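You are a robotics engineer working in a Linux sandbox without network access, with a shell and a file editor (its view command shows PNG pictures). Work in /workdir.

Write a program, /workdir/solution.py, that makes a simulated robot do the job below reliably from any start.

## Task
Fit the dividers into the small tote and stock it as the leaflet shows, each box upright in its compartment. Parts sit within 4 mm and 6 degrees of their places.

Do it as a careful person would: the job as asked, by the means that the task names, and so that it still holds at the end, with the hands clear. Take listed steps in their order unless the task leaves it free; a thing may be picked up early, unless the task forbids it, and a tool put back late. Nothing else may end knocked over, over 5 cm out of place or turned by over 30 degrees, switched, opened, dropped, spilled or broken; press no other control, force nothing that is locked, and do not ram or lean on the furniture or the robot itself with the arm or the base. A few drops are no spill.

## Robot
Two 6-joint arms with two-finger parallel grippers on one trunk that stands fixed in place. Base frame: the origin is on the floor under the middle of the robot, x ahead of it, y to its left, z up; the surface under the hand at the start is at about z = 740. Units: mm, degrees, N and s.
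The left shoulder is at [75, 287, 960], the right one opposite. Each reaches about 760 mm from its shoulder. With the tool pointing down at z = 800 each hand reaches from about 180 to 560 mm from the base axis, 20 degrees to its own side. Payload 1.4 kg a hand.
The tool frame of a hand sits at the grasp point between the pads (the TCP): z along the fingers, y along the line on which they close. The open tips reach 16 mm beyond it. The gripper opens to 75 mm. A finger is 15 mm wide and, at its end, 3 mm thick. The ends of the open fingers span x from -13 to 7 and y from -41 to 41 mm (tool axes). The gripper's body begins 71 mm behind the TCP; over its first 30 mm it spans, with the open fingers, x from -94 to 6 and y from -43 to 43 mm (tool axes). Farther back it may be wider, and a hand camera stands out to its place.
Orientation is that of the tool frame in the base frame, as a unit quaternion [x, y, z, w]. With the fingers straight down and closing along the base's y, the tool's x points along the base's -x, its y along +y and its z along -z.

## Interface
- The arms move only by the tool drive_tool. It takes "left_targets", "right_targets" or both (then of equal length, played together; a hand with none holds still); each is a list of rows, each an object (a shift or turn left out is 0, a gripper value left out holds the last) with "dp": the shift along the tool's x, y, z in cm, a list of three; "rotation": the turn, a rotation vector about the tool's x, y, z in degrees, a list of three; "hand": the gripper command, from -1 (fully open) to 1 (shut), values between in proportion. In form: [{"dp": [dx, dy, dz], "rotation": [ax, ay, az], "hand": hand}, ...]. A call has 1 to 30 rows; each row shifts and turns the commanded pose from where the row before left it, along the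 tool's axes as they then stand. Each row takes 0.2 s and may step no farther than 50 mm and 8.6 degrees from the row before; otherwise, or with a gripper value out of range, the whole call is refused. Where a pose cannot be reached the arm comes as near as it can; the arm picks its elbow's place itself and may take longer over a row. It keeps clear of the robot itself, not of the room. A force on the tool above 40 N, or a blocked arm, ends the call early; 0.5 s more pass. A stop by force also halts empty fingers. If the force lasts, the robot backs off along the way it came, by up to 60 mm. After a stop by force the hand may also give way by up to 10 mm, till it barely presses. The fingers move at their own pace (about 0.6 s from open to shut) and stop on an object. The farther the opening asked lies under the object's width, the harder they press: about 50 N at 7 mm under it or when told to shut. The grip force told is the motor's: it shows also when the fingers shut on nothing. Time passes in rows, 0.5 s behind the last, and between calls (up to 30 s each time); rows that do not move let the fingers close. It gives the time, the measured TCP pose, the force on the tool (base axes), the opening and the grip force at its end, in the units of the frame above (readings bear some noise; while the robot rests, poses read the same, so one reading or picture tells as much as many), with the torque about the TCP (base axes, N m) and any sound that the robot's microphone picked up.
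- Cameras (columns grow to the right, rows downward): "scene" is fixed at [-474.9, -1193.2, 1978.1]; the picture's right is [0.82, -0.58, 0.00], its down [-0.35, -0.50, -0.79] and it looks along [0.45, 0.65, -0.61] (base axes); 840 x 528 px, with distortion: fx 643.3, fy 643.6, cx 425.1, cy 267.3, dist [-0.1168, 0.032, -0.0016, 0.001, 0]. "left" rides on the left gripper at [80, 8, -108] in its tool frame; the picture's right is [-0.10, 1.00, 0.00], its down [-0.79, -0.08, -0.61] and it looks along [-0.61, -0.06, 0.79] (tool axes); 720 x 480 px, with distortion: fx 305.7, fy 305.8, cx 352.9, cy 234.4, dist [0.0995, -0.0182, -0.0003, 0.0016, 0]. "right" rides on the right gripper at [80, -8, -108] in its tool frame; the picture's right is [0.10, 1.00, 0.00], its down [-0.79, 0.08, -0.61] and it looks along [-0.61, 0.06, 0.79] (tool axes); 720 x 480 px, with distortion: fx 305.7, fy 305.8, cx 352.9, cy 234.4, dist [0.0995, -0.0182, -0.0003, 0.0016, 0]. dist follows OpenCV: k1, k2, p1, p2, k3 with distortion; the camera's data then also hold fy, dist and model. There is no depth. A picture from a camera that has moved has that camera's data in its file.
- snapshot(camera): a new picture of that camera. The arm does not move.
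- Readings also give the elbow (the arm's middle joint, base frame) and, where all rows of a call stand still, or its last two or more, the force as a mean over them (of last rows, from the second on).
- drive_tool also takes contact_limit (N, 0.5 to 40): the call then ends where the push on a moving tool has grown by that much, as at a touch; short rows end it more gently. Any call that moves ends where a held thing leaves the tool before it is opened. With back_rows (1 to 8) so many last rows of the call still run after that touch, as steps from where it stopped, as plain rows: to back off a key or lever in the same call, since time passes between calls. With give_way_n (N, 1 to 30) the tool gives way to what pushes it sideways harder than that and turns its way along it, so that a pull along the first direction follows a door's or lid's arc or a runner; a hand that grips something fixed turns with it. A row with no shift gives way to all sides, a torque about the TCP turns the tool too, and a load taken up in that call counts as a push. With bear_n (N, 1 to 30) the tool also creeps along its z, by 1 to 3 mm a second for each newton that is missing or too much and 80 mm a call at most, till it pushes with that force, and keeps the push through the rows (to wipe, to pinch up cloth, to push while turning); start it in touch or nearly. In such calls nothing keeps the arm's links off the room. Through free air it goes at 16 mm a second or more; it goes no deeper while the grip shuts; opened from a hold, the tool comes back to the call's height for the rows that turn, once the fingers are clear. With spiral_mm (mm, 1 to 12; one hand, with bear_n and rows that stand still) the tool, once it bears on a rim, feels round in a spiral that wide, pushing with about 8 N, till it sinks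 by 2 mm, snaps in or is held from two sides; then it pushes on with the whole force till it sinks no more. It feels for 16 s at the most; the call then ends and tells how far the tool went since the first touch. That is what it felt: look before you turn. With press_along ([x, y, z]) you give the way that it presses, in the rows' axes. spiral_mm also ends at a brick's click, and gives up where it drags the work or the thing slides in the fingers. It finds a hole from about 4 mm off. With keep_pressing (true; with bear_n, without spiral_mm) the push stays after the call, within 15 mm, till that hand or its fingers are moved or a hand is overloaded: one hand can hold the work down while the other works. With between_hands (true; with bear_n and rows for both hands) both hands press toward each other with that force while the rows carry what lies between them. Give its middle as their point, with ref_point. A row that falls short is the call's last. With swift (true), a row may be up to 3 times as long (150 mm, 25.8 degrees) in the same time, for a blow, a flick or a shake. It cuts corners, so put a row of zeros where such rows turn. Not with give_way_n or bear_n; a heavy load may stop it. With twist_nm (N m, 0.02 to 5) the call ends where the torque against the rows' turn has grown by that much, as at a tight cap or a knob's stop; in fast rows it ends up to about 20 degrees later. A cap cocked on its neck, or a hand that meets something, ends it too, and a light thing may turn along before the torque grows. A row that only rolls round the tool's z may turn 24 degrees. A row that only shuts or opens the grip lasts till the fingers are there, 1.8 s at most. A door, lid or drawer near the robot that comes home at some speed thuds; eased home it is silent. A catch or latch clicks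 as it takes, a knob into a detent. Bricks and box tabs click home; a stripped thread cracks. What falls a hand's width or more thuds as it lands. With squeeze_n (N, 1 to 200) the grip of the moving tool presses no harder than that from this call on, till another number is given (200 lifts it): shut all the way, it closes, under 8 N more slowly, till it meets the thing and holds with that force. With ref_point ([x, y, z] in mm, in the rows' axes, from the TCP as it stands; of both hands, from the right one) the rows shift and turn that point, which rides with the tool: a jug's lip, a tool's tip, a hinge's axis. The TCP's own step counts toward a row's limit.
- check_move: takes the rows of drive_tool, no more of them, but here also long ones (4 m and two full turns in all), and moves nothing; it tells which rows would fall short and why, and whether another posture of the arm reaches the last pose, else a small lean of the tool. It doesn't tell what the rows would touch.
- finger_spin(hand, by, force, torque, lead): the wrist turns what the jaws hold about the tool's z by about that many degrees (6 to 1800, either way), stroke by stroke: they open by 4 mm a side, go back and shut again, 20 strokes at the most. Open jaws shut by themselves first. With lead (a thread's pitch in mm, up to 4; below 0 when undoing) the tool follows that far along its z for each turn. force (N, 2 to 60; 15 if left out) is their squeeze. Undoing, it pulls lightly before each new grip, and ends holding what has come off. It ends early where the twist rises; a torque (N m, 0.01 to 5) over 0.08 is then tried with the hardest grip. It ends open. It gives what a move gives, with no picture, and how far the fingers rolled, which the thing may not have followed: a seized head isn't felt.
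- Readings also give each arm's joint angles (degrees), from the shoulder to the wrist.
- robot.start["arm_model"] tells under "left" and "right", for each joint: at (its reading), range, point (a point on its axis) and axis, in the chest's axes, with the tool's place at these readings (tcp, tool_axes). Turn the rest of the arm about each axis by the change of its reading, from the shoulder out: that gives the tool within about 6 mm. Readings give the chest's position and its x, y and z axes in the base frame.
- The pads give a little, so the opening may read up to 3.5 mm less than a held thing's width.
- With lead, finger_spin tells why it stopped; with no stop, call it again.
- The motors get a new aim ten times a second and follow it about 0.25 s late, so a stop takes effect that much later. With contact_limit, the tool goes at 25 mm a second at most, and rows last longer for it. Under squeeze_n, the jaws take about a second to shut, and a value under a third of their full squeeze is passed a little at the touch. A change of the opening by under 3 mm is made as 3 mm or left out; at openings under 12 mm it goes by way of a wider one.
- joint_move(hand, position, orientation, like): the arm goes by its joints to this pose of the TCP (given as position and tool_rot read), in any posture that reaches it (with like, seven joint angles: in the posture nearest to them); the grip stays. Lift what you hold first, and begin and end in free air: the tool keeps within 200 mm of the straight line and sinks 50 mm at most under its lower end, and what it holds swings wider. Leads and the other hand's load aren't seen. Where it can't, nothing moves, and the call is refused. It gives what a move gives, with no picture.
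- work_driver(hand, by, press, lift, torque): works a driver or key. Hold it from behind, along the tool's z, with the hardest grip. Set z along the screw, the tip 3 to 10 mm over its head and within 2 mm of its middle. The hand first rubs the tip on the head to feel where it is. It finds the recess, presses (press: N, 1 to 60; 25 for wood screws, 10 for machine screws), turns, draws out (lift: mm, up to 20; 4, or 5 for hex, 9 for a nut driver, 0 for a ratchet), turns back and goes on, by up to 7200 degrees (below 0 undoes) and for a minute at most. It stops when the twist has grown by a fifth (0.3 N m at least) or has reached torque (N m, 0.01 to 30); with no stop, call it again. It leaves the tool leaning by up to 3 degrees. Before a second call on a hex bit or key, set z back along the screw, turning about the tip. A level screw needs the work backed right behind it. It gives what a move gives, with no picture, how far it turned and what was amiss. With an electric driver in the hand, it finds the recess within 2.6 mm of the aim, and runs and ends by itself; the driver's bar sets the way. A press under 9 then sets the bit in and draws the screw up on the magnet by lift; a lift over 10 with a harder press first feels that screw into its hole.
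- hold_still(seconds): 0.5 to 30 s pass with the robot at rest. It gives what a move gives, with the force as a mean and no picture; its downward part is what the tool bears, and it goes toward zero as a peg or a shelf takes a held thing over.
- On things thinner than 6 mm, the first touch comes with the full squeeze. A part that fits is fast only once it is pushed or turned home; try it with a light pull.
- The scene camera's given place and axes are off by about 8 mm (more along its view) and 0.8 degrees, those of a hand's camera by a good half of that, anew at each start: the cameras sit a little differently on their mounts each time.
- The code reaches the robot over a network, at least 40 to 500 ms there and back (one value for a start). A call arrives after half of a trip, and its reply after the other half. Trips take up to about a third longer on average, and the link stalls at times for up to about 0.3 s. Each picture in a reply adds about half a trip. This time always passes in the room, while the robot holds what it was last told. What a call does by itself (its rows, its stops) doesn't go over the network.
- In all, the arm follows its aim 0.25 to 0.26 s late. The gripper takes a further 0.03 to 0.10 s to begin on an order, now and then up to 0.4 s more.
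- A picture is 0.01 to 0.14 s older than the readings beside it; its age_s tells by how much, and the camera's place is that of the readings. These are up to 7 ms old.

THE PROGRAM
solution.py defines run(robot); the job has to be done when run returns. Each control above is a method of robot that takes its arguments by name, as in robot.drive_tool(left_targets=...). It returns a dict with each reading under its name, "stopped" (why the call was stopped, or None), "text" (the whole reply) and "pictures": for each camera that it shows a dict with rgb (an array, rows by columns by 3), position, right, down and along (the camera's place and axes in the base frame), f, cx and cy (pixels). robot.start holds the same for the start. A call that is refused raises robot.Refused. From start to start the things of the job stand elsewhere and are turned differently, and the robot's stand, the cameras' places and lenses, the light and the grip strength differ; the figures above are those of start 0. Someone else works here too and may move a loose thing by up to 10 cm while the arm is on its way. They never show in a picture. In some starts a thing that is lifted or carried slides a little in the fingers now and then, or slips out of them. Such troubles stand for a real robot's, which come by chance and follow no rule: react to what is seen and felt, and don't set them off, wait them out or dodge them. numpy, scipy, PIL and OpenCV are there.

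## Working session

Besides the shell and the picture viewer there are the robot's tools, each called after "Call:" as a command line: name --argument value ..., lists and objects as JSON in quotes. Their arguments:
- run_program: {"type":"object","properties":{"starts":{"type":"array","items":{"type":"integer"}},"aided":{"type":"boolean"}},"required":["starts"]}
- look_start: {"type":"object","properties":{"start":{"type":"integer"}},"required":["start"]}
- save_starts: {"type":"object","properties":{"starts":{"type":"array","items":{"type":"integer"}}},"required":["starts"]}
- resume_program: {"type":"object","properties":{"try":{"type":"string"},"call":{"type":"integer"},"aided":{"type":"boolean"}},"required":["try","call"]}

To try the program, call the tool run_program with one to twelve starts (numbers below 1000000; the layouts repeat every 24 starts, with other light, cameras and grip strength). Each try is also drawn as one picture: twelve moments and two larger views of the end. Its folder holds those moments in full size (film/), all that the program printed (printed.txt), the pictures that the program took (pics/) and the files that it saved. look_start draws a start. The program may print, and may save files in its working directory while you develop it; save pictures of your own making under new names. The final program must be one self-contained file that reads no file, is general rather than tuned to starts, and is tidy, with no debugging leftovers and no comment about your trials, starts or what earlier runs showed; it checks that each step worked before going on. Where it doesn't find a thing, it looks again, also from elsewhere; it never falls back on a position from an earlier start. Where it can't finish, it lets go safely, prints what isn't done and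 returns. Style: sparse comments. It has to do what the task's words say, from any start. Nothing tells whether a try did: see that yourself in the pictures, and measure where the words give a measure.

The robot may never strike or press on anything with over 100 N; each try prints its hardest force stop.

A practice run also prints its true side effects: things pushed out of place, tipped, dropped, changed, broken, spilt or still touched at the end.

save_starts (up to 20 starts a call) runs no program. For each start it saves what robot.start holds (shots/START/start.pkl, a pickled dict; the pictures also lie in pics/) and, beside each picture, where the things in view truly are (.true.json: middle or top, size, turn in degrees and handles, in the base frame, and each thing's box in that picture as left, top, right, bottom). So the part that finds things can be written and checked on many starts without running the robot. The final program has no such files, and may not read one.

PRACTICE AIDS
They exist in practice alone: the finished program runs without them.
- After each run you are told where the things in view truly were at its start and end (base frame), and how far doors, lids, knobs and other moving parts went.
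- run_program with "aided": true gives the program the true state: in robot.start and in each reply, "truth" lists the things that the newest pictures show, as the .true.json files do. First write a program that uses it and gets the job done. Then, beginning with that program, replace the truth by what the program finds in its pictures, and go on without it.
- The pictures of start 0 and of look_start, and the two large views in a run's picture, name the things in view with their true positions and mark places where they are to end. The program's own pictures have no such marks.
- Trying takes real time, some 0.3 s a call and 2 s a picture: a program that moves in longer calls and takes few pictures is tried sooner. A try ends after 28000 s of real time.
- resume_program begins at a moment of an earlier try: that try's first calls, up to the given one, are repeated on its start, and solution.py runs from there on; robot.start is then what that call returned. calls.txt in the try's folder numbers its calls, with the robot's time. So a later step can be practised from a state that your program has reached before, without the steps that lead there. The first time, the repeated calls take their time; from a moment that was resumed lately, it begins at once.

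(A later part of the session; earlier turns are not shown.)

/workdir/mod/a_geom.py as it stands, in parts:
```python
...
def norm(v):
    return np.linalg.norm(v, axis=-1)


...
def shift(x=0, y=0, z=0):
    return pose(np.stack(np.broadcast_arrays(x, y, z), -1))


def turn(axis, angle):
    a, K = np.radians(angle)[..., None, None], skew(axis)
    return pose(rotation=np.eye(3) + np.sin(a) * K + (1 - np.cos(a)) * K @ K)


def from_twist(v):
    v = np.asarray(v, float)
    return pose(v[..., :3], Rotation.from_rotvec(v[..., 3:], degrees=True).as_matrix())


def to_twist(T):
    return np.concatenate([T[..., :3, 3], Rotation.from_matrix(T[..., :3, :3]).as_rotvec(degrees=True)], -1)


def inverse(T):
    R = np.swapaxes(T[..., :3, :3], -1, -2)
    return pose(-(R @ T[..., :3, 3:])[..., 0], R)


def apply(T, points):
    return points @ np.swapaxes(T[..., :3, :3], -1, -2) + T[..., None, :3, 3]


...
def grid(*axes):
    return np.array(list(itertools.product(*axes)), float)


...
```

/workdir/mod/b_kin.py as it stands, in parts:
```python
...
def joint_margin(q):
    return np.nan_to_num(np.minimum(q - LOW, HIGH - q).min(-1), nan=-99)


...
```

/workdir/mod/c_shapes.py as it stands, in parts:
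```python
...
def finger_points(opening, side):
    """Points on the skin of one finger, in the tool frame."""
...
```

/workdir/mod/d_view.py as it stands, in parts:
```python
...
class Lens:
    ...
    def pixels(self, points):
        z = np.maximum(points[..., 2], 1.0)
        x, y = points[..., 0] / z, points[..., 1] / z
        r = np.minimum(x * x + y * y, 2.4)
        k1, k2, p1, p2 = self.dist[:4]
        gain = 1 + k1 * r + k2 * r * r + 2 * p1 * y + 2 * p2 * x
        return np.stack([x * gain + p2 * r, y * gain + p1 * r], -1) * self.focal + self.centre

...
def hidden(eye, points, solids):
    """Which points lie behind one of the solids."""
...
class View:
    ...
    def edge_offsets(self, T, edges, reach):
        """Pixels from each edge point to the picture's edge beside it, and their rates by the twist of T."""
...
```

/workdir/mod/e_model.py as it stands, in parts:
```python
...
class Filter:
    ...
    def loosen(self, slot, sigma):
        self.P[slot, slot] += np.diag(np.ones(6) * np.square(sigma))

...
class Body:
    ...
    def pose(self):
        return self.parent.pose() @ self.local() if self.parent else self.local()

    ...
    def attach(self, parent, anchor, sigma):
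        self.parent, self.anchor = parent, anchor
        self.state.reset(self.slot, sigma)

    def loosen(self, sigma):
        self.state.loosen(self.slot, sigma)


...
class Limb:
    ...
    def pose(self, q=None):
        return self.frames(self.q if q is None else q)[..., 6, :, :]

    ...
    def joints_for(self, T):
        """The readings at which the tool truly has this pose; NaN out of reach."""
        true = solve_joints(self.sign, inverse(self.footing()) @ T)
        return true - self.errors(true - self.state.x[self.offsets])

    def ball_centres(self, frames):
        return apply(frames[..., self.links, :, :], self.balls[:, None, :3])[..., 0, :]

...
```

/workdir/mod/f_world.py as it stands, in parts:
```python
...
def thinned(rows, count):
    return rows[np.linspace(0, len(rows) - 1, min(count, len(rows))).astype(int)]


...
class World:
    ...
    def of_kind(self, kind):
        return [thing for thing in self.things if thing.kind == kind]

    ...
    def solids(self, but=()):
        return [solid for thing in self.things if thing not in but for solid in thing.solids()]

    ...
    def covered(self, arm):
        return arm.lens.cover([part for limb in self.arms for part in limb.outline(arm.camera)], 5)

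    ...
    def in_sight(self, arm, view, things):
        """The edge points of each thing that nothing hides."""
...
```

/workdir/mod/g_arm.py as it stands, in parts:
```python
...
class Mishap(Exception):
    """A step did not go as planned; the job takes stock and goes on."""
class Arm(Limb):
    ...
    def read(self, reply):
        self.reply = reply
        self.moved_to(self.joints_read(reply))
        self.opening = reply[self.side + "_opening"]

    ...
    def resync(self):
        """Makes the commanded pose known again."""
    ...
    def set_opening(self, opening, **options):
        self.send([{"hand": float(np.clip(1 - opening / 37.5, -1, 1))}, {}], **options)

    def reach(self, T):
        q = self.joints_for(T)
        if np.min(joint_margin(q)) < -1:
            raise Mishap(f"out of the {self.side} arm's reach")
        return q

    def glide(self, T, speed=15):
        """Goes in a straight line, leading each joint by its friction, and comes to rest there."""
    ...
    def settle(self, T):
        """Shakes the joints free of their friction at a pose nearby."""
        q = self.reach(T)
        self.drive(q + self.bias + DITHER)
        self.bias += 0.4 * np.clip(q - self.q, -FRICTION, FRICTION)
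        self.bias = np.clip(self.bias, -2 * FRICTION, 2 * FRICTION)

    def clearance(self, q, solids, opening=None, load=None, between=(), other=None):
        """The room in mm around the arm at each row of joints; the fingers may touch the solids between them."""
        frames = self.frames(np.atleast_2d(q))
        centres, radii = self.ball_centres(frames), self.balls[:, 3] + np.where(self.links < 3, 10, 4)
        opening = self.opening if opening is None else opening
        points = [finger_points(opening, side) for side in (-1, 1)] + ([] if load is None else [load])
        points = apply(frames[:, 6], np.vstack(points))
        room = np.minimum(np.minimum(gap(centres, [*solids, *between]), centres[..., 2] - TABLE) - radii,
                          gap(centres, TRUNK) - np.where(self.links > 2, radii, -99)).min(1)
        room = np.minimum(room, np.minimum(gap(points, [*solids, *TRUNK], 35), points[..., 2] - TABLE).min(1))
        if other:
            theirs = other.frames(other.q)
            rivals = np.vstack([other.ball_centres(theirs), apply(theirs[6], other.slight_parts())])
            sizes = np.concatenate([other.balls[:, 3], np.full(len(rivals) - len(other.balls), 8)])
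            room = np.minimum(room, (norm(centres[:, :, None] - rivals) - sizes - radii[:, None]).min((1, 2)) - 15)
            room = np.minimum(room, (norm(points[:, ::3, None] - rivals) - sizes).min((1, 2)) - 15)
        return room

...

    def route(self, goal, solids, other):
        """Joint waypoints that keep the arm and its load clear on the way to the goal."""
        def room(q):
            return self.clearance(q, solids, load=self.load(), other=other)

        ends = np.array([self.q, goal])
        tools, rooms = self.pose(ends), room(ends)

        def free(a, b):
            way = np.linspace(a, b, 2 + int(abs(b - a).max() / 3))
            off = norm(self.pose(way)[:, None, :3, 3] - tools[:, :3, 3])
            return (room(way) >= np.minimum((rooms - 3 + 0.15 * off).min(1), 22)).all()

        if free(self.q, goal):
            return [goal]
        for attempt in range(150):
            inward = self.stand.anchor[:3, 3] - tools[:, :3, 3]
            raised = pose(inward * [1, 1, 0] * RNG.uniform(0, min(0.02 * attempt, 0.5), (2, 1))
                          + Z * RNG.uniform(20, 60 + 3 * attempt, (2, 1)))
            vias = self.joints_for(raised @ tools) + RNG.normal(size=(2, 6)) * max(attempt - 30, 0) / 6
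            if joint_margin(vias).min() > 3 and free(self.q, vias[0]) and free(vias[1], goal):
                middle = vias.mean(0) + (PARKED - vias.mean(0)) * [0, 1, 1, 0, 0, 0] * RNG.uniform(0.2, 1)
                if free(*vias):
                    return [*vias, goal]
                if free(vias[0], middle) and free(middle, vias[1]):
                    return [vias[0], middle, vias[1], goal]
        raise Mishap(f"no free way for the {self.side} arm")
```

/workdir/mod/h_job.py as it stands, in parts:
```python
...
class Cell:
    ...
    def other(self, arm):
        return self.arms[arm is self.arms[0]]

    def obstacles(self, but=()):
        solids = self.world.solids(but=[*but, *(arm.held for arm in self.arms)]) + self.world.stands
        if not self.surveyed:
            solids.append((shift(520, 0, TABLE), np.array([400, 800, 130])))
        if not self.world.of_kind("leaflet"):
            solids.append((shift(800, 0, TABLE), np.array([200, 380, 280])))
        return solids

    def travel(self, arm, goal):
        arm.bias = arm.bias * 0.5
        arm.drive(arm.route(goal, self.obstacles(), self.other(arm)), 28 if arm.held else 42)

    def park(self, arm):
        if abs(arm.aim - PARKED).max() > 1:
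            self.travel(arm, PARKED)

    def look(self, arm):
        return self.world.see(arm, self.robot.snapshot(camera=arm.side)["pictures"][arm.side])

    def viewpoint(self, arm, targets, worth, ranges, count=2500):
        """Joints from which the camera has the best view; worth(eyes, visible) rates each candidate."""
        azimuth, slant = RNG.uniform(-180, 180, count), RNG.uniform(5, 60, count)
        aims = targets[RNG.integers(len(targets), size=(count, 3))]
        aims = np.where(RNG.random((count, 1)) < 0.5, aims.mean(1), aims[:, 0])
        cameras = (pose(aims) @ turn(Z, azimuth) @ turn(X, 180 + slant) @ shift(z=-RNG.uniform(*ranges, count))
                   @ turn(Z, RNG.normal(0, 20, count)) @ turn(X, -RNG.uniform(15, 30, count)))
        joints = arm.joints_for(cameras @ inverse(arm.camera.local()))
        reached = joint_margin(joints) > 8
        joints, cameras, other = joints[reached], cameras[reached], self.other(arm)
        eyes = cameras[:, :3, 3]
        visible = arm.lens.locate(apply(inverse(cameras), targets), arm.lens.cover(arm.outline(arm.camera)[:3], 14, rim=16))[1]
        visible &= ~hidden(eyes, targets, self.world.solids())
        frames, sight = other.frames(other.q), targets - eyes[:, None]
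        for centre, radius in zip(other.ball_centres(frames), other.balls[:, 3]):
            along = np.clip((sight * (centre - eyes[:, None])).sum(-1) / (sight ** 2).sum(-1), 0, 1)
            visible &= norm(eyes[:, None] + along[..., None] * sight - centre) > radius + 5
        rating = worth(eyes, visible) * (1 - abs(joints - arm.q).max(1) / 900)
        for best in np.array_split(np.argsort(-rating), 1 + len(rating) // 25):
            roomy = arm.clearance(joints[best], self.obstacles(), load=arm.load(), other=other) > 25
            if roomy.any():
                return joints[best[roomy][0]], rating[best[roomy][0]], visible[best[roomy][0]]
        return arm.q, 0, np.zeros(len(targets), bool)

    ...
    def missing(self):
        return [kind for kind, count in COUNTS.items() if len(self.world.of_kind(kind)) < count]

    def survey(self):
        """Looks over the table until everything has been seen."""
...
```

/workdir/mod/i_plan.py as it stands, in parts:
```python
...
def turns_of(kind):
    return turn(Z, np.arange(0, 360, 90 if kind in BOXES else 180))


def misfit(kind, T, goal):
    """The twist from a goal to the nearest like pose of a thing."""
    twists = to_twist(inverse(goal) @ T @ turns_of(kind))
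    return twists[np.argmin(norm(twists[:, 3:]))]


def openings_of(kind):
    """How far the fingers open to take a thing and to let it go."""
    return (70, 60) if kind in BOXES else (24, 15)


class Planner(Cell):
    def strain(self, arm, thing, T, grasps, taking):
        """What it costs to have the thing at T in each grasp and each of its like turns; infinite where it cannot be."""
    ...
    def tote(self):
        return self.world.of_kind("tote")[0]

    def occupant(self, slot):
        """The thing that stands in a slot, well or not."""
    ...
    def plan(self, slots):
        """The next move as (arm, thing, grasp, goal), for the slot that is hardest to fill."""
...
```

```bash
cd /workdir/mod && python - <<'E'
s=open('g_arm.py').read()
a=s.index('        if other:\n');b=s.index('    def route(')
s=s[:a]+'''        if other is not None:
            room = np.minimum(room, (norm(centres[:, :, None] - other[:, :3]) - other[:, 3] - radii[:, None]).min((1, 2)) - 15)
            room = np.minimum(room, (norm(points[:, ::3, None] - other[:, :3]) - other[:, 3]).min((1, 2)) - 15)
        return room

    def load(self):
        return apply(self.held.local(), thinned(self.held.shape.edges[:, 0], 90)) if self.held else None

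    def bulk(self, q=None):
        """Balls (x, y, z, radius) that take in the arm and, with the smallest radius, its fingers and load."""
        frames = self.frames(self.q if q is None else q)
        slight = np.vstack([finger_points(self.opening, side)[::4] for side in (-1, 1)]
                           + ([self.load()[::2]] if self.held else []))
        return np.vstack([np.column_stack([self.ball_centres(frames), self.balls[:, 3]]),
                          np.column_stack([apply(frames[6], slight), np.full(len(slight), 4)])])

'''+s[b:]
open('g_arm.py','w').write(s)
s=open('h_job.py').read()
s=s.replace("self.obstacles(), self.other(arm)), 28","self.obstacles(), self.other(arm).bulk()), 28")
s=s.replace("def viewpoint(self, arm, targets, worth, ranges, count=2500):","def viewpoint(self, arm, targets, worth, ranges, other=None, count=3000):")
s=s.replace("joints, cameras, other = joints[reached], cameras[reached], self.other(arm)","joints, cameras = joints[reached], cameras[reached]\n        other = self.other(arm).bulk() if other is None else other")
s=s.replace('''        frames, sight = other.frames(other.q), targets - eyes[:, None]
        for centre, radius in zip(other.ball_centres(frames), other.balls[:, 3]):
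''','''        sight = targets - eyes[:, None]
        for *centre, radius in other[other[:, 3] > 4]:
''')
s=s.replace("visible &= ~hidden(eyes, targets, self.world.solids())","visible &= ~hidden(eyes, targets, self.world.solids(but=[limb.held for limb in self.arms]))")
open('h_job.py','w').write(s)
E
cat > j_do.py <<'E'
# ---------------------------------------------------------------- handling

RIM = 35 - FLOOR


class Job(Planner):
    def steer(self, arm, target, error, watchers=(), tries=5):
        """Looks and corrects the tool toward target() until error() is at most 1."""
        for attempt in range(tries + 1):
            for watcher in (*watchers, arm):
                self.look(watcher)
            miss = error()
            note("steer", round(miss, 2), to_twist(inverse(target()) @ arm.pose()))
            if miss <= 1 or attempt == tries:
                return miss
            arm.settle(target())

    def lift(self, arm, height):
        """Rises straight up, as far as the arm reaches."""
        rises = shift(z=np.linspace(0, height, 13)) @ arm.pose()
        able = np.cumprod(joint_margin(arm.joints_for(rises)) > 1).sum()
        if able > 1:
            arm.glide(rises[able - 1], 20)

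    def pick(self, arm, thing, grasp):
        self.park(self.other(arm))
        is_box = thing.kind in BOXES
        arm.set_opening(openings_of(thing.kind)[0])
        planned = thing.pose()

        def target(rise=0):
            if thing not in self.world.things or norm(to_twist(inverse(planned) @ thing.pose())) > 8:
                raise Mishap(f"the {thing.kind} is not where it was")
            return shift(z=rise) @ thing.pose() @ grasp

        def error(rise, tolerance):
            return lambda: max(abs(to_twist(inverse(target(rise)) @ arm.pose())) / tolerance)

        self.travel(arm, arm.reach(target(45)))
        if self.look(arm).get(thing, 0) < 0.6:
            raise Mishap(f"the {thing.kind} is not confirmed")
        arm.glide(target(28))
        self.steer(arm, lambda: target(28), error(28, (4, 2.5, 4, 2, 2, 2)), tries=2)
        arm.glide(target())
        self.steer(arm, target, error(0, (2.5, 1.2, 2, 1, 1, 1)), tries=3)
        arm.set_opening(0, squeeze_n=20 if is_box else 200)
        note("grip", arm.opening, arm.reply[arm.side + "_finger_force"])
        if abs(arm.opening - 2 * thing.shape.half[1] + 1) > (4 if is_box else 1.9):
            raise Mishap(f"the {thing.kind} is not in the grip")
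        thing.attach(arm, inverse(arm.pose()) @ thing.pose(), (1.5, 1.5, 1.5, 1, 1, 1))
        arm.held = thing
        self.lift(arm, 115 if is_box else 90)
        self.look(arm)
        note("lifted", arm.opening, to_twist(inverse(grasp) @ inverse(thing.local())))

    def let_go(self, arm, parent, T, sigma):
        thing = arm.held
        arm.set_opening(openings_of(thing.kind)[1])
        arm.held = None
        thing.attach(parent, inverse(parent.pose()) @ T if parent else T, sigma)
        self.look(arm)
        self.lift(arm, 60)
        self.look(arm)

    def facing(self, arm, goal):
        """The like turn of a goal that suits the arm's present hold best."""
        thing = arm.held
        costs = self.strain(arm, thing, goal, inverse(thing.local())[None], False)[0]
        if costs.min() == np.inf:
            raise Mishap(f"no room to set the {thing.kind} down")
        return goal @ turns_of(thing.kind)[np.argmin(costs)]

    def set_box(self, arm, goal, parent):
        box = arm.held
        goal = self.facing(arm, goal)
        local = inverse(parent.pose()) @ goal if parent else goal

        def place(rise):
            return shift(z=rise) @ (self.tote.pose() @ local if parent else local)

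        def stage(rise, tolerance, tries):
            def target():
                return place(rise) @ inverse(box.local())

            arm.glide(target())
            return self.steer(arm, target, lambda: max(abs(to_twist(inverse(place(rise)) @ box.pose())) / tolerance), tries=tries)

        hovers = arm.joints_for(place(np.array([115, 105, 95, 88])) @ inverse(box.local()))
        self.travel(arm, hovers[np.argmax(joint_margin(hovers) > 3)])
        self.look(arm)
        stage(RIM + 8, (2, 2, 4, 1.5, 1.5, 2), 4)
        stage(35, (2, 2, 6, 1.5, 1.5, 2), 2)
        stage(4, (1.2, 1.2, 2, 1, 1, 1.5), 4)
        arm.glide(place(-1) @ inverse(box.local()))
        twist = to_twist(inverse(place(0)) @ box.pose())
        note("down", twist)
        self.let_go(arm, parent, place(0) @ from_twist(twist * ON_TABLE), (1.5, 1.5, 0.5, 0.4, 0.4, 1.5))
        note("set", misfit(box.kind, box.pose(), place(0)))

    def insert(self, arm, goal):
        """Tips one end of a divider in, slides it to the wall, levels it and lowers it home."""
        divider, watcher = arm.held, self.other(arm)
        goal = self.facing(arm, goal)
        local, half = inverse(self.tote.pose()) @ goal, divider.shape.half[0]
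        low = -np.sign(inverse(divider.local())[0, 2] + 1e-6) * -1

        def place(rise, dip=0, slide=0):
            return self.tote.pose() @ local @ shift(low * slide, 0, rise - 30) @ turn(Y, low * np.degrees(dip / half)) @ shift(z=30)

        def ends(T):
            """Where the two bottom corners are from their places in a pose, the low one first."""
            corners = np.array([[low * half, 0, -30], [-low * half, 0, -30]])
            return (apply(divider.pose(), corners) - apply(T, corners)) @ place(0)[:3, :3] * [low, 1, 1]

        def stage(where, tolerance, tries):
            def target():
                return place(*where) @ inverse(divider.local())

            def error():
                note("ends", where, ends(place(*where)).ravel())
                return (abs(ends(place(*where))) / tolerance).max()

            arm.glide(target(), 8)
            self.tote.loosen((0.7, 0.7, 0, 0, 0, 0.3))
            divider.loosen((0.4, 0.2, 0.4, 0.2, 0.4, 0.1))
            return self.steer(arm, target, error, [watcher], tries)

        self.travel(arm, arm.reach(place(RIM + 22) @ inverse(divider.local())))
        marks = np.vstack([apply(place(RIM + 8), grid((-half, half), [0], (-30, 0, 30))),
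                           apply(place(0), grid((-half - 6, half + 6), (-25, 25), [38]))])

        def worth(eyes, visible):
            sight = eyes - marks.mean(0)
            return visible.mean(1) ** 6 * (1 - norm(sight) / 800) * (0.4 + abs(sight @ goal[:3, 1]) / norm(sight))

        sweep = np.vstack([arm.bulk(), arm.bulk(arm.reach(place(0) @ inverse(divider.local())))])
        q, rating, visible = self.viewpoint(watcher, marks, worth, (150, 380), sweep, 8000)
        note("watch", rating, visible * 1)
        self.travel(watcher, q)
        divider.loosen((2, 0.5, 1, 0.5, 1, 0.3))
        self.look(watcher)
        self.look(arm)
        stage((RIM + 12, 7, -2), (1.2, 1.5, 2.5), 5)
        stage((RIM + 1, 7, -2), (1.5, 2, 2.5), 1)
        stage((RIM + 1, 7, 0.5), (0.8, 1.5, 2.5), 4)
        stage((RIM - 10, 0, 0), (3, 3, 3), 2)
        stage((35, 0, 0), (3, 3, 4), 1)
        stage((10, 0, 0), (3, 3, 4), 1)
        stage((-2, 0, 0), (3, 3, 3), 2)
        note("home", ends(place(0)).ravel())
        self.let_go(arm, self.tote, divider.pose(), (0.7, 0.7, 1, 0.5, 0.5, 0.3))
        self.look(watcher)
        note("seated", ends(place(0)).ravel())

    def note_stands(self):
        for kind in ("long", "short"):
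            poses = np.array([thing.pose() for thing in self.world.of_kind(kind)])
            self.world.stands.append((pose([*poses[:, :2, 3].mean(0), TABLE + 11], poses[0, :3, :3]),
                                      np.array([68, 22 * len(poses), 11])))

    def do(self):
        for arm in self.arms:
            self.world.see(arm, self.robot.start["pictures"][arm.side])
        for arm in self.arms:
            arm.resync()
        self.survey()
        note("survey", self.missing())
        self.note_stands()
        for step in STEPS:
            for _ in range(8):
                slots = [slot for slot in step if not self.occupant(slot)]
                if not slots:
                    break
                move = self.plan(slots)
                if move is None:
                    note("no plan")
                    break
                cost, arm, thing, grasp, goal = move
                note("MOVE", thing.kind, arm.side, cost, to_twist(grasp), goal[:3, 3])
                self.pick(arm, thing, grasp)
                if thing.kind in BOXES:
                    inside = (abs(apply(inverse(self.tote.pose()), goal[None, :3, 3])[0, :2]) < self.tote.shape.half[:2]).all()
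                    self.set_box(arm, goal, self.tote if inside else None)
                else:
                    self.insert(arm, goal)
        for arm in self.arms:
            self.park(arm)


def run(robot):
    Job(robot).do()
E
cat > z_debug.py <<'E'


# ---------------------------------------------------------------- development only
import time as _time, pickle as _pickle, traceback as _tb, os as _os
np.set_printoptions(precision=2, suppress=True, linewidth=220)
_NAMES = {'small tote': 'tote', 'long divider': 'long', 'short divider': 'short', 'candle bulb box': 'blue', 'gauze box': 'pink', 'loose tea box': 'red', 'hand cream box': 'orange', 'ear plug box': 'purple', 'small battery box': 'green'}
_D = dict(n=0, t0=_time.time(), calls=[], job=None, truth=None, sim=0)


def note(*a):
    with open('log.txt', 'a') as f:
        print(f"[{_D['n']:3d}]", *[round(float(x), 2) if isinstance(x, (float, np.floating)) else x for x in a], file=f)


def _overlay(world, arm, view, ag):
    im = np.clip(view.rgb, 0, 255).astype(np.uint8)
    cs, _ = cv2.findContours(view.covered.astype(np.uint8), cv2.RETR_LIST, cv2.CHAIN_APPROX_NONE); cv2.drawContours(im, cs, -1, (255, 0, 255), 1)
    for t, e in world.in_sight(arm, view, world.things).items():
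        T = inverse(arm.camera.pose()) @ t.pose(); uv = view.lens.pixels(apply(T, e[:, 0])); o = view.edge_offsets(T, e, 2)[0]
        for p, k in zip(uv, o): cv2.circle(im, tuple((p * 16).round().astype(int)), 12, (0, 255, 0) if abs(k) < .9 else (255, 0, 0), -1, cv2.LINE_AA, 4)
        cv2.putText(im, f"{t.kind[:3]}{ag.get(t, -1):.2f}", tuple(uv.mean(0).astype(int)), 0, .4, (255, 255, 0))
    return im


_see = World.see


def _see_logged(self, arm, picture):
    self.notes = []
    t = _time.time()
    ag = _see(self, arm, picture)
    _D['n'] += 1
    note('  see', arm.side[0], round(_time.time() - t, 1), ' '.join(f'{k.kind[:3]}{"*" if k.parent in self.arms else ""}{v:.2f}' for k, v in ag.items()))
    for k in self.notes:
        if k[-1] is not False and k[-1] is not np.False_ and k[0] != 'shade' or k[0] == 'review': note('       ', *k)
    if _os.path.exists('log.txt'):
        cv2.imwrite(f"v{_D['n']:03d}.jpg", _overlay(self, arm, self.view, ag)[..., ::-1], [1, 88])
    return ag


World.see = _see_logged


class _Recorder:
    def __init__(self, robot):
        self.robot, self.start, self.Refused = robot, robot.start, robot.Refused

    def __getattr__(self, name):
        def call(**k):
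            r = getattr(self.robot, name)(**k)
            _D['calls'].append((name, k, r))
            _D['sim'] = r.get('time', _D['sim'])
            if r.get('stopped'): note('STOPPED', r['stopped'])
            snd = [l for l in r.get('text', '').split('\n') if 'sound' in l.lower() or 'hear' in l.lower()]
            if snd: note('SOUND', snd)
            return r
        return call


_run = run


def run(robot):
    cv2.setNumThreads(1)
    try:
        _run(_Recorder(robot))
    except Exception:
        note(_tb.format_exc())
        print(_tb.format_exc()[-500:])
    finally:
        print('pictures', _D['n'], 'calls', len(_D['calls']), 'sim', _D['sim'], 'real', round(_time.time() - _D['t0']))
        _pickle.dump(dict(start=robot.start, calls=_D['calls']), open('log.pkl', 'wb'))
E
cd /workdir; cat > build.sh <<'E'
#!/bin/bash
cd /workdir; cat mod/[a-y]_*.py $1 mod/z_debug.py > solution.py; python -c "import ast;ast.parse(open('solution.py').read())"; wc -l solution.py
E
chmod +x build.sh; ./build.sh; df -h /workdir | tail -1; du -sh runs
```

```text
1491 solution.py
/dev/vda        252G  2.0G   80G   3% /
435M	runs
```

Call:
run_program --starts '[0,5]' --aided true

```text
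start 0: the program ran to its end; ended at 100 s after 44 calls; force stops 0; side effects: none; picture: runs/010_start0/film.png
truly, at the start (base frame, mm): small tote middle [454.0, -41.0, 775.0], turned 90.0 degrees; long divider middle [186.0, -32.0, 776.0], turned -91.0 degrees; long divider middle [230.0, -33.0, 776.0], turned -91.0 degrees; short divider middle [358.0, 251.0, 776.0], turned -82.0 degrees; short divider middle [401.0, 257.0, 776.0], turned -82.0 degrees; short divider middle [445.0, 263.0, 776.0], turned -82.0 degrees; candle bulb box middle [204.0, -234.0, 788.0], turned 155.0 degrees; candle bulb box middle [629.0, 240.0, 788.0], turned 171.0 degrees; gauze box middle [285.0, -278.0, 787.0], turned -3.0 degrees; loose tea box middle [294.0, -73.0, 786.0], turned -171.0 degrees; hand cream box middle [430.0, -327.0, 784.0], turned 92.0 degrees; ear plug box middle [549.0, -481.0, 783.0], turned 164.0 degrees; loose tea box middle [272.0, 449.0, 786.0], turned -160.0 degrees; hand cream box middle [389.0, -258.0, 784.0], turned -94.0 degrees; ear plug box middle [348.0, -418.0, 783.0], turned 125.0 degrees; small battery box middle [602.0, -359.0, 782.0], turned -41.0 degrees
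truly, at the end (base frame, mm): small tote middle [454.0, -41.0, 775.0], turned 90.0 degrees; long divider middle [186.0, -32.0, 776.0], turned -91.0 degrees; long divider middle [230.0, -33.0, 776.0], turned -91.0 degrees; short divider middle [358.0, 251.0, 776.0], turned -82.0 degrees; short divider middle [401.0, 257.0, 776.0], turned -82.0 degrees; short divider middle [445.0, 263.0, 776.0], turned -82.0 degrees; candle bulb box middle [204.0, -234.0, 788.0], turned 155.0 degrees; candle bulb box middle [629.0, 240.0, 788.0], turned 171.0 degrees; gauze box middle [285.0, -278.0, 787.0], turned -3.0 degrees; loose tea box middle [294.0, -73.0, 786.0], turned -171.0 degrees; hand cream box middle [430.0, -327.0, 784.0], turned 92.0 degrees; ear plug box middle [549.0, -481.0, 783.0], turned 164.0 degrees; loose tea box middle [272.0, 449.0, 786.0], turned -160.0 degrees; hand cream box middle [389.0, -258.0, 784.0], turned -94.0 degrees; ear plug box middle [348.0, -418.0, 783.0], turned 125.0 degrees; small battery box middle [602.0, -359.0, 782.0], turned -41.0 degrees
Traceback (most recent call last):
  File "solution.py", line 1485, in run
    _run(_Recorder(robot))
    ~~~~^^^^^^^^^^^^^^^^^^
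  File "solution.py", line 1419, in run
    Job(robot).do()
    ~~~~~~~~~~~~~^^
  File "solution.py", line 1408, in do
    self.pick(arm, thing, grasp)
    ~~~~~~~~~^^^^^^^^^^^^^^^^^^^
  File "solution.py", line 1277, in pick
    raise Mishap(f"the {thing.kind} is not in the grip")
<run_path>.Mishap: the long is not in the grip

pictures 20 calls 44 sim 99.8 real 59

start 5: the program ran to its end; ended at 314 s after 185 calls; force stops 0; side effects: st short2 is still touched; picture: runs/010_start5/film.png
truly, at the start (base frame, mm): small tote middle [455.0, 41.0, 775.0], turned 94.0 degrees; long divider middle [245.0, -16.0, 776.0], turned -80.0 degrees; long divider middle [288.0, -8.0, 776.0], turned -80.0 degrees; short divider middle [467.0, 337.0, 776.0], turned -68.0 degrees; short divider middle [507.0, 353.0, 776.0], turned -68.0 degrees; short divider middle [548.0, 370.0, 776.0], turned -68.0 degrees; candle bulb box middle [311.0, -328.0, 788.0], turned 28.0 degrees; candle bulb box middle [264.0, 224.0, 788.0], turned 147.0 degrees; gauze box middle [605.0, -380.0, 787.0], turned 44.0 degrees; loose tea box middle [244.0, -437.0, 786.0], turned 143.0 degrees; hand cream box middle [513.0, -208.0, 784.0], turned -117.0 degrees; ear plug box middle [426.0, -484.0, 783.0], turned 20.0 degrees; loose tea box middle [291.0, 365.0, 786.0], turned -119.0 degrees; hand cream box middle [419.0, -197.0, 784.0], turned 39.0 degrees; ear plug box middle [419.0, -336.0, 783.0], turned 94.0 degrees; small battery box middle [635.0, -260.0, 782.0], turned -65.0 degrees
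truly, at the end (base frame, mm): small tote middle [453.0, 42.0, 775.0], turned 94.0 degrees; long divider middle [420.0, 40.0, 774.0], turned -86.0 degrees; long divider middle [486.0, 45.0, 774.0], turned -86.0 degrees; short divider middle [467.0, 337.0, 776.0], turned -68.0 degrees; short divider middle [507.0, 353.0, 776.0], turned -68.0 degrees; short divider middle [450.0, -29.0, 854.0], turned 4.0 degrees; candle bulb box middle [311.0, -328.0, 788.0], turned 28.0 degrees; candle bulb box middle [264.0, 224.0, 788.0], turned 147.0 degrees; gauze box middle [605.0, -380.0, 787.0], turned 44.0 degrees; hand cream box middle [513.0, -208.0, 784.0], turned -117.0 degrees; loose tea box middle [291.0, 365.0, 786.0], turned -119.0 degrees; hand cream box middle [419.0, -197.0, 784.0], turned 39.0 degrees; ear plug box middle [419.0, -336.0, 783.0], turned 94.0 degrees; small battery box middle [635.0, -260.0, 782.0], turned -65.0 degrees; small battery box middle [344.0, -424.0, 782.0], turned 107.0 degrees; divider stand middle [266.0, -12.0, 751.0], turned -80.0 degrees
ution.py", line 1371, in insert
    stage((RIM + 12, 7, -2), (1.2, 1.5, 2.5), 5)
    ~~~~~^^^^^^^^^^^^^^^^^^^^^^^^^^^^^^^^^^^^^^^
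  File "solution.py", line 1351, in stage
    arm.glide(target(), 8)
    ~~~~~~~~~^^^^^^^^^^^^^
  File "solution.py", line 937, in glide
    line = self.reach(start @ from_twist(np.linspace(0, 1, count + 1)[:, None] * twist))
  File "solution.py", line 929, in reach
    raise Mishap(f"out of the {self.side} arm's reach")
<run_path>.Mishap: out of the left arm's reach

pictures 103 calls 185 sim 313.5 real 239
```

```bash
cd /workdir && ls && ls runs && wc -l mod/*.py && cat build.sh && cat mod/a_geom.py mod/b_kin.py mod/c_shapes.py
```

```text
build.sh
mod
pics
runs
shots
solution.py
src
start0
tmp
002_start1
004_start7
005_start7
006_start12
006_start5
006_start7
007_start7
008_start12
008_start5
009_start16
009_start5
010_start0
010_start5
   83 mod/a_geom.py
   73 mod/b_kin.py
   95 mod/c_shapes.py
  130 mod/d_view.py
  170 mod/e_model.py
  318 mod/f_world.py
  134 mod/g_arm.py
  100 mod/h_job.py
  125 mod/i_plan.py
  191 mod/j_do.py
   72 mod/z_debug.py
 1491 total
#!/bin/bash
cd /workdir; cat mod/[a-y]_*.py $1 mod/z_debug.py > solution.py; python -c "import ast;ast.parse(open('solution.py').read())"; wc -l solution.py
"""Fits the dividers into the small tote and stocks it as the leaflet shows.

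Units are mm and degrees. Poses are 4x4 matrices; a twist is (shift, rotation vector).
One Kalman filter holds the errors of both arms and the poses of all things; each
picture of a hand camera corrects it by fitting the things' edges.
"""
import itertools

import cv2
import numpy as np
from scipy.spatial.transform import Rotation

RNG = np.random.default_rng(0)
X, Y, Z = np.eye(3)


# ---------------------------------------------------------------- geometry

def norm(v):
    return np.linalg.norm(v, axis=-1)


def skew(v):
    return np.cross(np.eye(3), np.asarray(v, float)[..., None, :])


def pose(position=(0, 0, 0), rotation=np.eye(3)):
    T = np.zeros(np.broadcast_shapes(np.shape(position)[:-1], np.shape(rotation)[:-2]) + (4, 4))
    T[..., :3, :3], T[..., :3, 3], T[..., 3, 3] = rotation, position, 1
    return T


def shift(x=0, y=0, z=0):
    return pose(np.stack(np.broadcast_arrays(x, y, z), -1))


def turn(axis, angle):
    a, K = np.radians(angle)[..., None, None], skew(axis)
    return pose(rotation=np.eye(3) + np.sin(a) * K + (1 - np.cos(a)) * K @ K)


def from_twist(v):
    v = np.asarray(v, float)
    return pose(v[..., :3], Rotation.from_rotvec(v[..., 3:], degrees=True).as_matrix())


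def to_twist(T):
    return np.concatenate([T[..., :3, 3], Rotation.from_matrix(T[..., :3, :3]).as_rotvec(degrees=True)], -1)


def inverse(T):
    R = np.swapaxes(T[..., :3, :3], -1, -2)
    return pose(-(R @ T[..., :3, 3:])[..., 0], R)


def apply(T, points):
    return points @ np.swapaxes(T[..., :3, :3], -1, -2) + T[..., None, :3, 3]


def adjoint(T):
    R = T[:3, :3]
    return np.block([[R, np.radians(skew(T[:3, 3]) @ R)], [np.zeros((3, 3)), R]])


def heading(T):
    return np.degrees(np.arctan2(T[..., 1, 0], T[..., 0, 0]))


def wrap(angle, period):
    return (angle + period / 2) % period - period / 2


def grid(*axes):
    return np.array(list(itertools.product(*axes)), float)


def spread(a, b, step):
    """Points along the line from a to b, clear of its ends."""
    a, b = np.asarray(a, float), np.asarray(b, float)
    n = max(1, round(norm(b - a) / step))
    return a + (np.arange(n)[:, None] + 0.5) / n * (b - a)


# ---------------------------------------------------------------- the arms' build

LOW = np.array([-148, -88, 22, -88, 2, -118.0])
HIGH = np.array([173, 118, 175, 88, 178, 118.0])
TCP = shift(44, 0, 166.3)
FRICTION = np.array([0.3, 0.7, 0.45, 0.3, 0.32, 0.36])
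AXES = np.array([Z, Y, Y, Y, X, Z])
MASSES = [(1.3, (0, 0, 132)), (1.0, (-30, 0, 122)), (0.45, (0, 0, 37)), (0.35, (0, 0, 0)), (0.7, (8, 0, 70))]


def joint_axes(sign):
    return AXES * np.array([sign, 1, 1, 1, sign, sign])[:, None]


def link_frames(sign, q):
    """The frames behind each joint; sign is 1 for the right arm and -1 for the left."""
    steps = [(60, -300 * sign, 960), (20, 0, 0), (0, 0, 264), (-60, 0, 245), (0, 0, 74), (0, 0, 0)]
    q = q - np.array([0, 0, 0, 0, 90, 0])
    T, frames = np.eye(4), []
    for j, axis in enumerate(joint_axes(sign)):
        T = T @ pose(steps[j]) @ turn(axis, q[..., j])
        frames.append(T)
    return np.stack(frames, -3)


def forward(sign, q):
    return link_frames(sign, q)[..., 5, :, :] @ TCP


def solve_joints(sign, T):
    """Joint angles for a tool pose, elbow up; NaN out of reach."""
    wrist = (T @ inverse(TCP))[..., :3, 3] - [60, -300 * sign, 960]
    swing = np.degrees(np.arctan2(wrist[..., 1], wrist[..., 0]))
    M = turn(Z, -swing) @ T
    lean = np.arctan2(M[..., 0, 2], M[..., 2, 2]) % (2 * np.pi)
    out = norm(wrist[..., :2]) - 20 - 74 * np.sin(lean)
    up = wrist[..., 2] - 74 * np.cos(lean)
    upper, fore = 264, np.hypot(60, 245)
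    cos = (out ** 2 + up ** 2 - upper ** 2 - fore ** 2) / (2 * upper * fore)
    bend = np.arccos(np.where(abs(cos) < 1, cos, np.nan))
    shoulder = np.arctan2(out, up) - np.arctan2(fore * np.sin(bend), upper + fore * np.cos(bend))
    elbow = bend + np.arctan2(60, 245)
    return np.degrees(np.stack([
        sign * np.radians(swing), shoulder, elbow, lean - shoulder - elbow,
        np.pi / 2 - sign * np.arcsin(np.clip(M[..., 1, 2], -1, 1)),
        sign * np.arctan2(M[..., 1, 0], M[..., 1, 1])], -1))


def joint_margin(q):
    return np.nan_to_num(np.minimum(q - LOW, HIGH - q).min(-1), nan=-99)


def joint_twists(sign, frames):
    """The twist of the tool for one degree of each joint, as columns."""
    axes = (frames[:, :3, :3] @ joint_axes(sign)[..., None])[..., 0]
    return np.hstack([np.radians(np.cross(frames[:, :3, 3], axes)), axes]).T


def gravity_torques(sign, q):
    frames = link_frames(sign, q)
    axes = (frames[..., :3, :3] @ joint_axes(sign)[..., None])[..., 0]
    torques = np.zeros(np.shape(q))
    for link, (mass, middle) in enumerate(MASSES, 1):
        levers = apply(frames[..., link, :, :], np.array([middle])) - frames[..., :link + 1, :3, 3]
        torques[..., :link + 1] += (np.cross(levers, -9.81e-3 * mass * Z) * axes[..., :link + 1, :]).sum(-1)
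    return torques


def pointing(yaw, pitch):
    """Tool orientation: straight down, then tipped by pitch toward yaw."""
    return turn(Z, yaw) @ turn(Y, 180 - np.asarray(pitch, float))


# ---------------------------------------------------------------- shapes

TABLE = 740
WORK_AREA = np.array([[110, -780], [920, 700]])


class Shape:
    """Solids that block and hide, edge points to fit, and skin points whose tint tells the kind."""

    def __init__(self, size, tint, edges, skin, solids=None, step=5):
        self.half = np.array(size, float) / 2
        self.tint = tint
        self.solids = solids or [(np.eye(4), self.half)]
        rows = [(p, (b - a) / norm(b - a), n, m) for a, b, n, m in edges for p in spread(a, b, step)]
        self.edges = np.array(rows)  # point, direction and the normals of the two faces
        self.skin, self.skin_normals = np.array(skin, float).reshape(-1, 2, 3).transpose(1, 0, 2)


CORNERS = grid((-1, 1), (-1, 1), (-1, 1))


def block_edges(size):
    half = np.array(size) / 2
    return [((s * u + t * v - w) * half, (s * u + t * v + w) * half, s * u, t * v)
            for u, v, w in ((X, Y, Z), (Y, Z, X), (Z, X, Y)) for s in (-1, 1) for t in (-1, 1)]


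def outline(T, width, depth):
    ring = apply(T, np.array([[-1, -1, 0], [1, -1, 0], [1, 1, 0], [-1, 1, 0]]) * [width / 2, depth / 2, 0])
    return [(ring[k - 1], ring[k], T[:3, 2], T[:3, 2]) for k in range(4)]


def box_shape(tint, height):
    size = np.array([52, 52, height])
    skin = [((s * w + a * u + b * v) * size / 2, s * w)
            for u, v, w in ((X, Y, Z), (Y, Z, X), (Z, X, Y)) for s in (-1, 1)
            for a, b in grid(*[np.linspace(-0.8, 0.8, 4)] * 2)]
    return Shape(size, tint, block_edges(size), skin)


def divider_shape(tint, length):
    size = (length, 3, 60)
    return Shape(size, tint, block_edges(size),
                 [(p, Z) for p in spread((-length / 2, 0, 30), (length / 2, 0, 30), 7)])


def tote_shape():
    walls = [(shift(x=s * 101), np.array([4, 155, 35])) for s in (-1, 1)]
    walls += [(shift(y=s * 151), np.array([105, 4, 35])) for s in (-1, 1)]
    rim = outline(shift(z=35), 210, 310) + outline(shift(z=35), 194, 294)
    skin = [((x, y, 35), Z) for x, y in grid(np.linspace(-85, 85, 5), np.linspace(-135, 135, 7))]
    return Shape((210, 310, 70), "grey", rim, skin, walls)


def leaflet_shape():
    face = shift(z=-128) @ turn(Y, -60) @ shift(x=154.5)
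    prop = shift(x=190, z=-128) @ turn(Y, -120) @ shift(x=95)
    skin = [(p, face[:3, 2]) for p in apply(face, grid(np.linspace(-140, 140, 7), np.linspace(-200, 200, 9), [0]))]
    solids = [(face @ shift(z=-2), np.array([150.5, 211, 2])), (prop, np.array([95, 211, 2]))]
    return Shape((300, 422, 256), "white", outline(face, 301, 422), skin, solids)


def fingers_shape():
    """The outline of the open fingers as the hand's camera sees it."""
    line = np.array([(-31.3, 37.5, -19), (-18.9, 37.5, 0), (-6.1, 37.5, 14.8), (5.25, 37.5, 14.8),
                     (5.25, 40.2, 14.8), (6.65, 44.2, -13.9), (7.7, 56.2, -45)])
    edges = [(a * mirror, b * mirror, X, X) for mirror in ((1, 1, 1), (1, -1, 1)) for a, b in zip(line, line[1:])]
    return Shape((1, 1, 1), None, edges, [], step=2)


BOXES = {"blue": 96, "pink": 94, "red": 92, "orange": 88, "purple": 86, "green": 84}
SHAPES = {colour: box_shape("rose" if colour in ("pink", "red") else colour, height)
          for colour, height in BOXES.items()}
SHAPES.update({"tote": tote_shape(), "leaflet": leaflet_shape(), "fingers": fingers_shape(),
               "long": divider_shape("yellow", 292), "short": divider_shape("streak", 192)})

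# The leaflet's plan in the tote's frame (x away from the robot, y to its left), in its order of steps.
FLOOR = -32
ROWS = [(65.7, ("blue", "blue", "pink", "red")),
        (0, ("orange", "purple", None, "red")),
        (-65.7, ("orange", "purple", "green", "green"))]
STEPS = [[("long", shift(x, 0, FLOOR + 30) @ turn(Z, 90)) for x in (32.8, -32.8)],
         [("short", shift(0, y, FLOOR + 30)) for y in (-74.25, 0, 74.25)]]
STEPS += [[(colour, shift(x, y, FLOOR + BOXES[colour] / 2))
           for colour, y in zip(colours, (111.4, 37.1, -37.1, -111.4)) if colour] for x, colours in ROWS]


def finger_points(opening, side):
    """Points on the skin of one finger, in the tool frame."""
    levels = [(15, -7, 3), (8, -13, 4), (0, -19, 5), (-7, -24, 6), (-14, -29, 7), (-26, -40, 12),
              (-38, -58, 17), (-52, -94, 24), (-64, -94, 26)]
    return np.array([(x, side * (opening / 2 + y), z) for z, far, thick in levels
                     for x in np.linspace(7, far, 2 + (7 - far) // 14) for y in (0, thick)])
```

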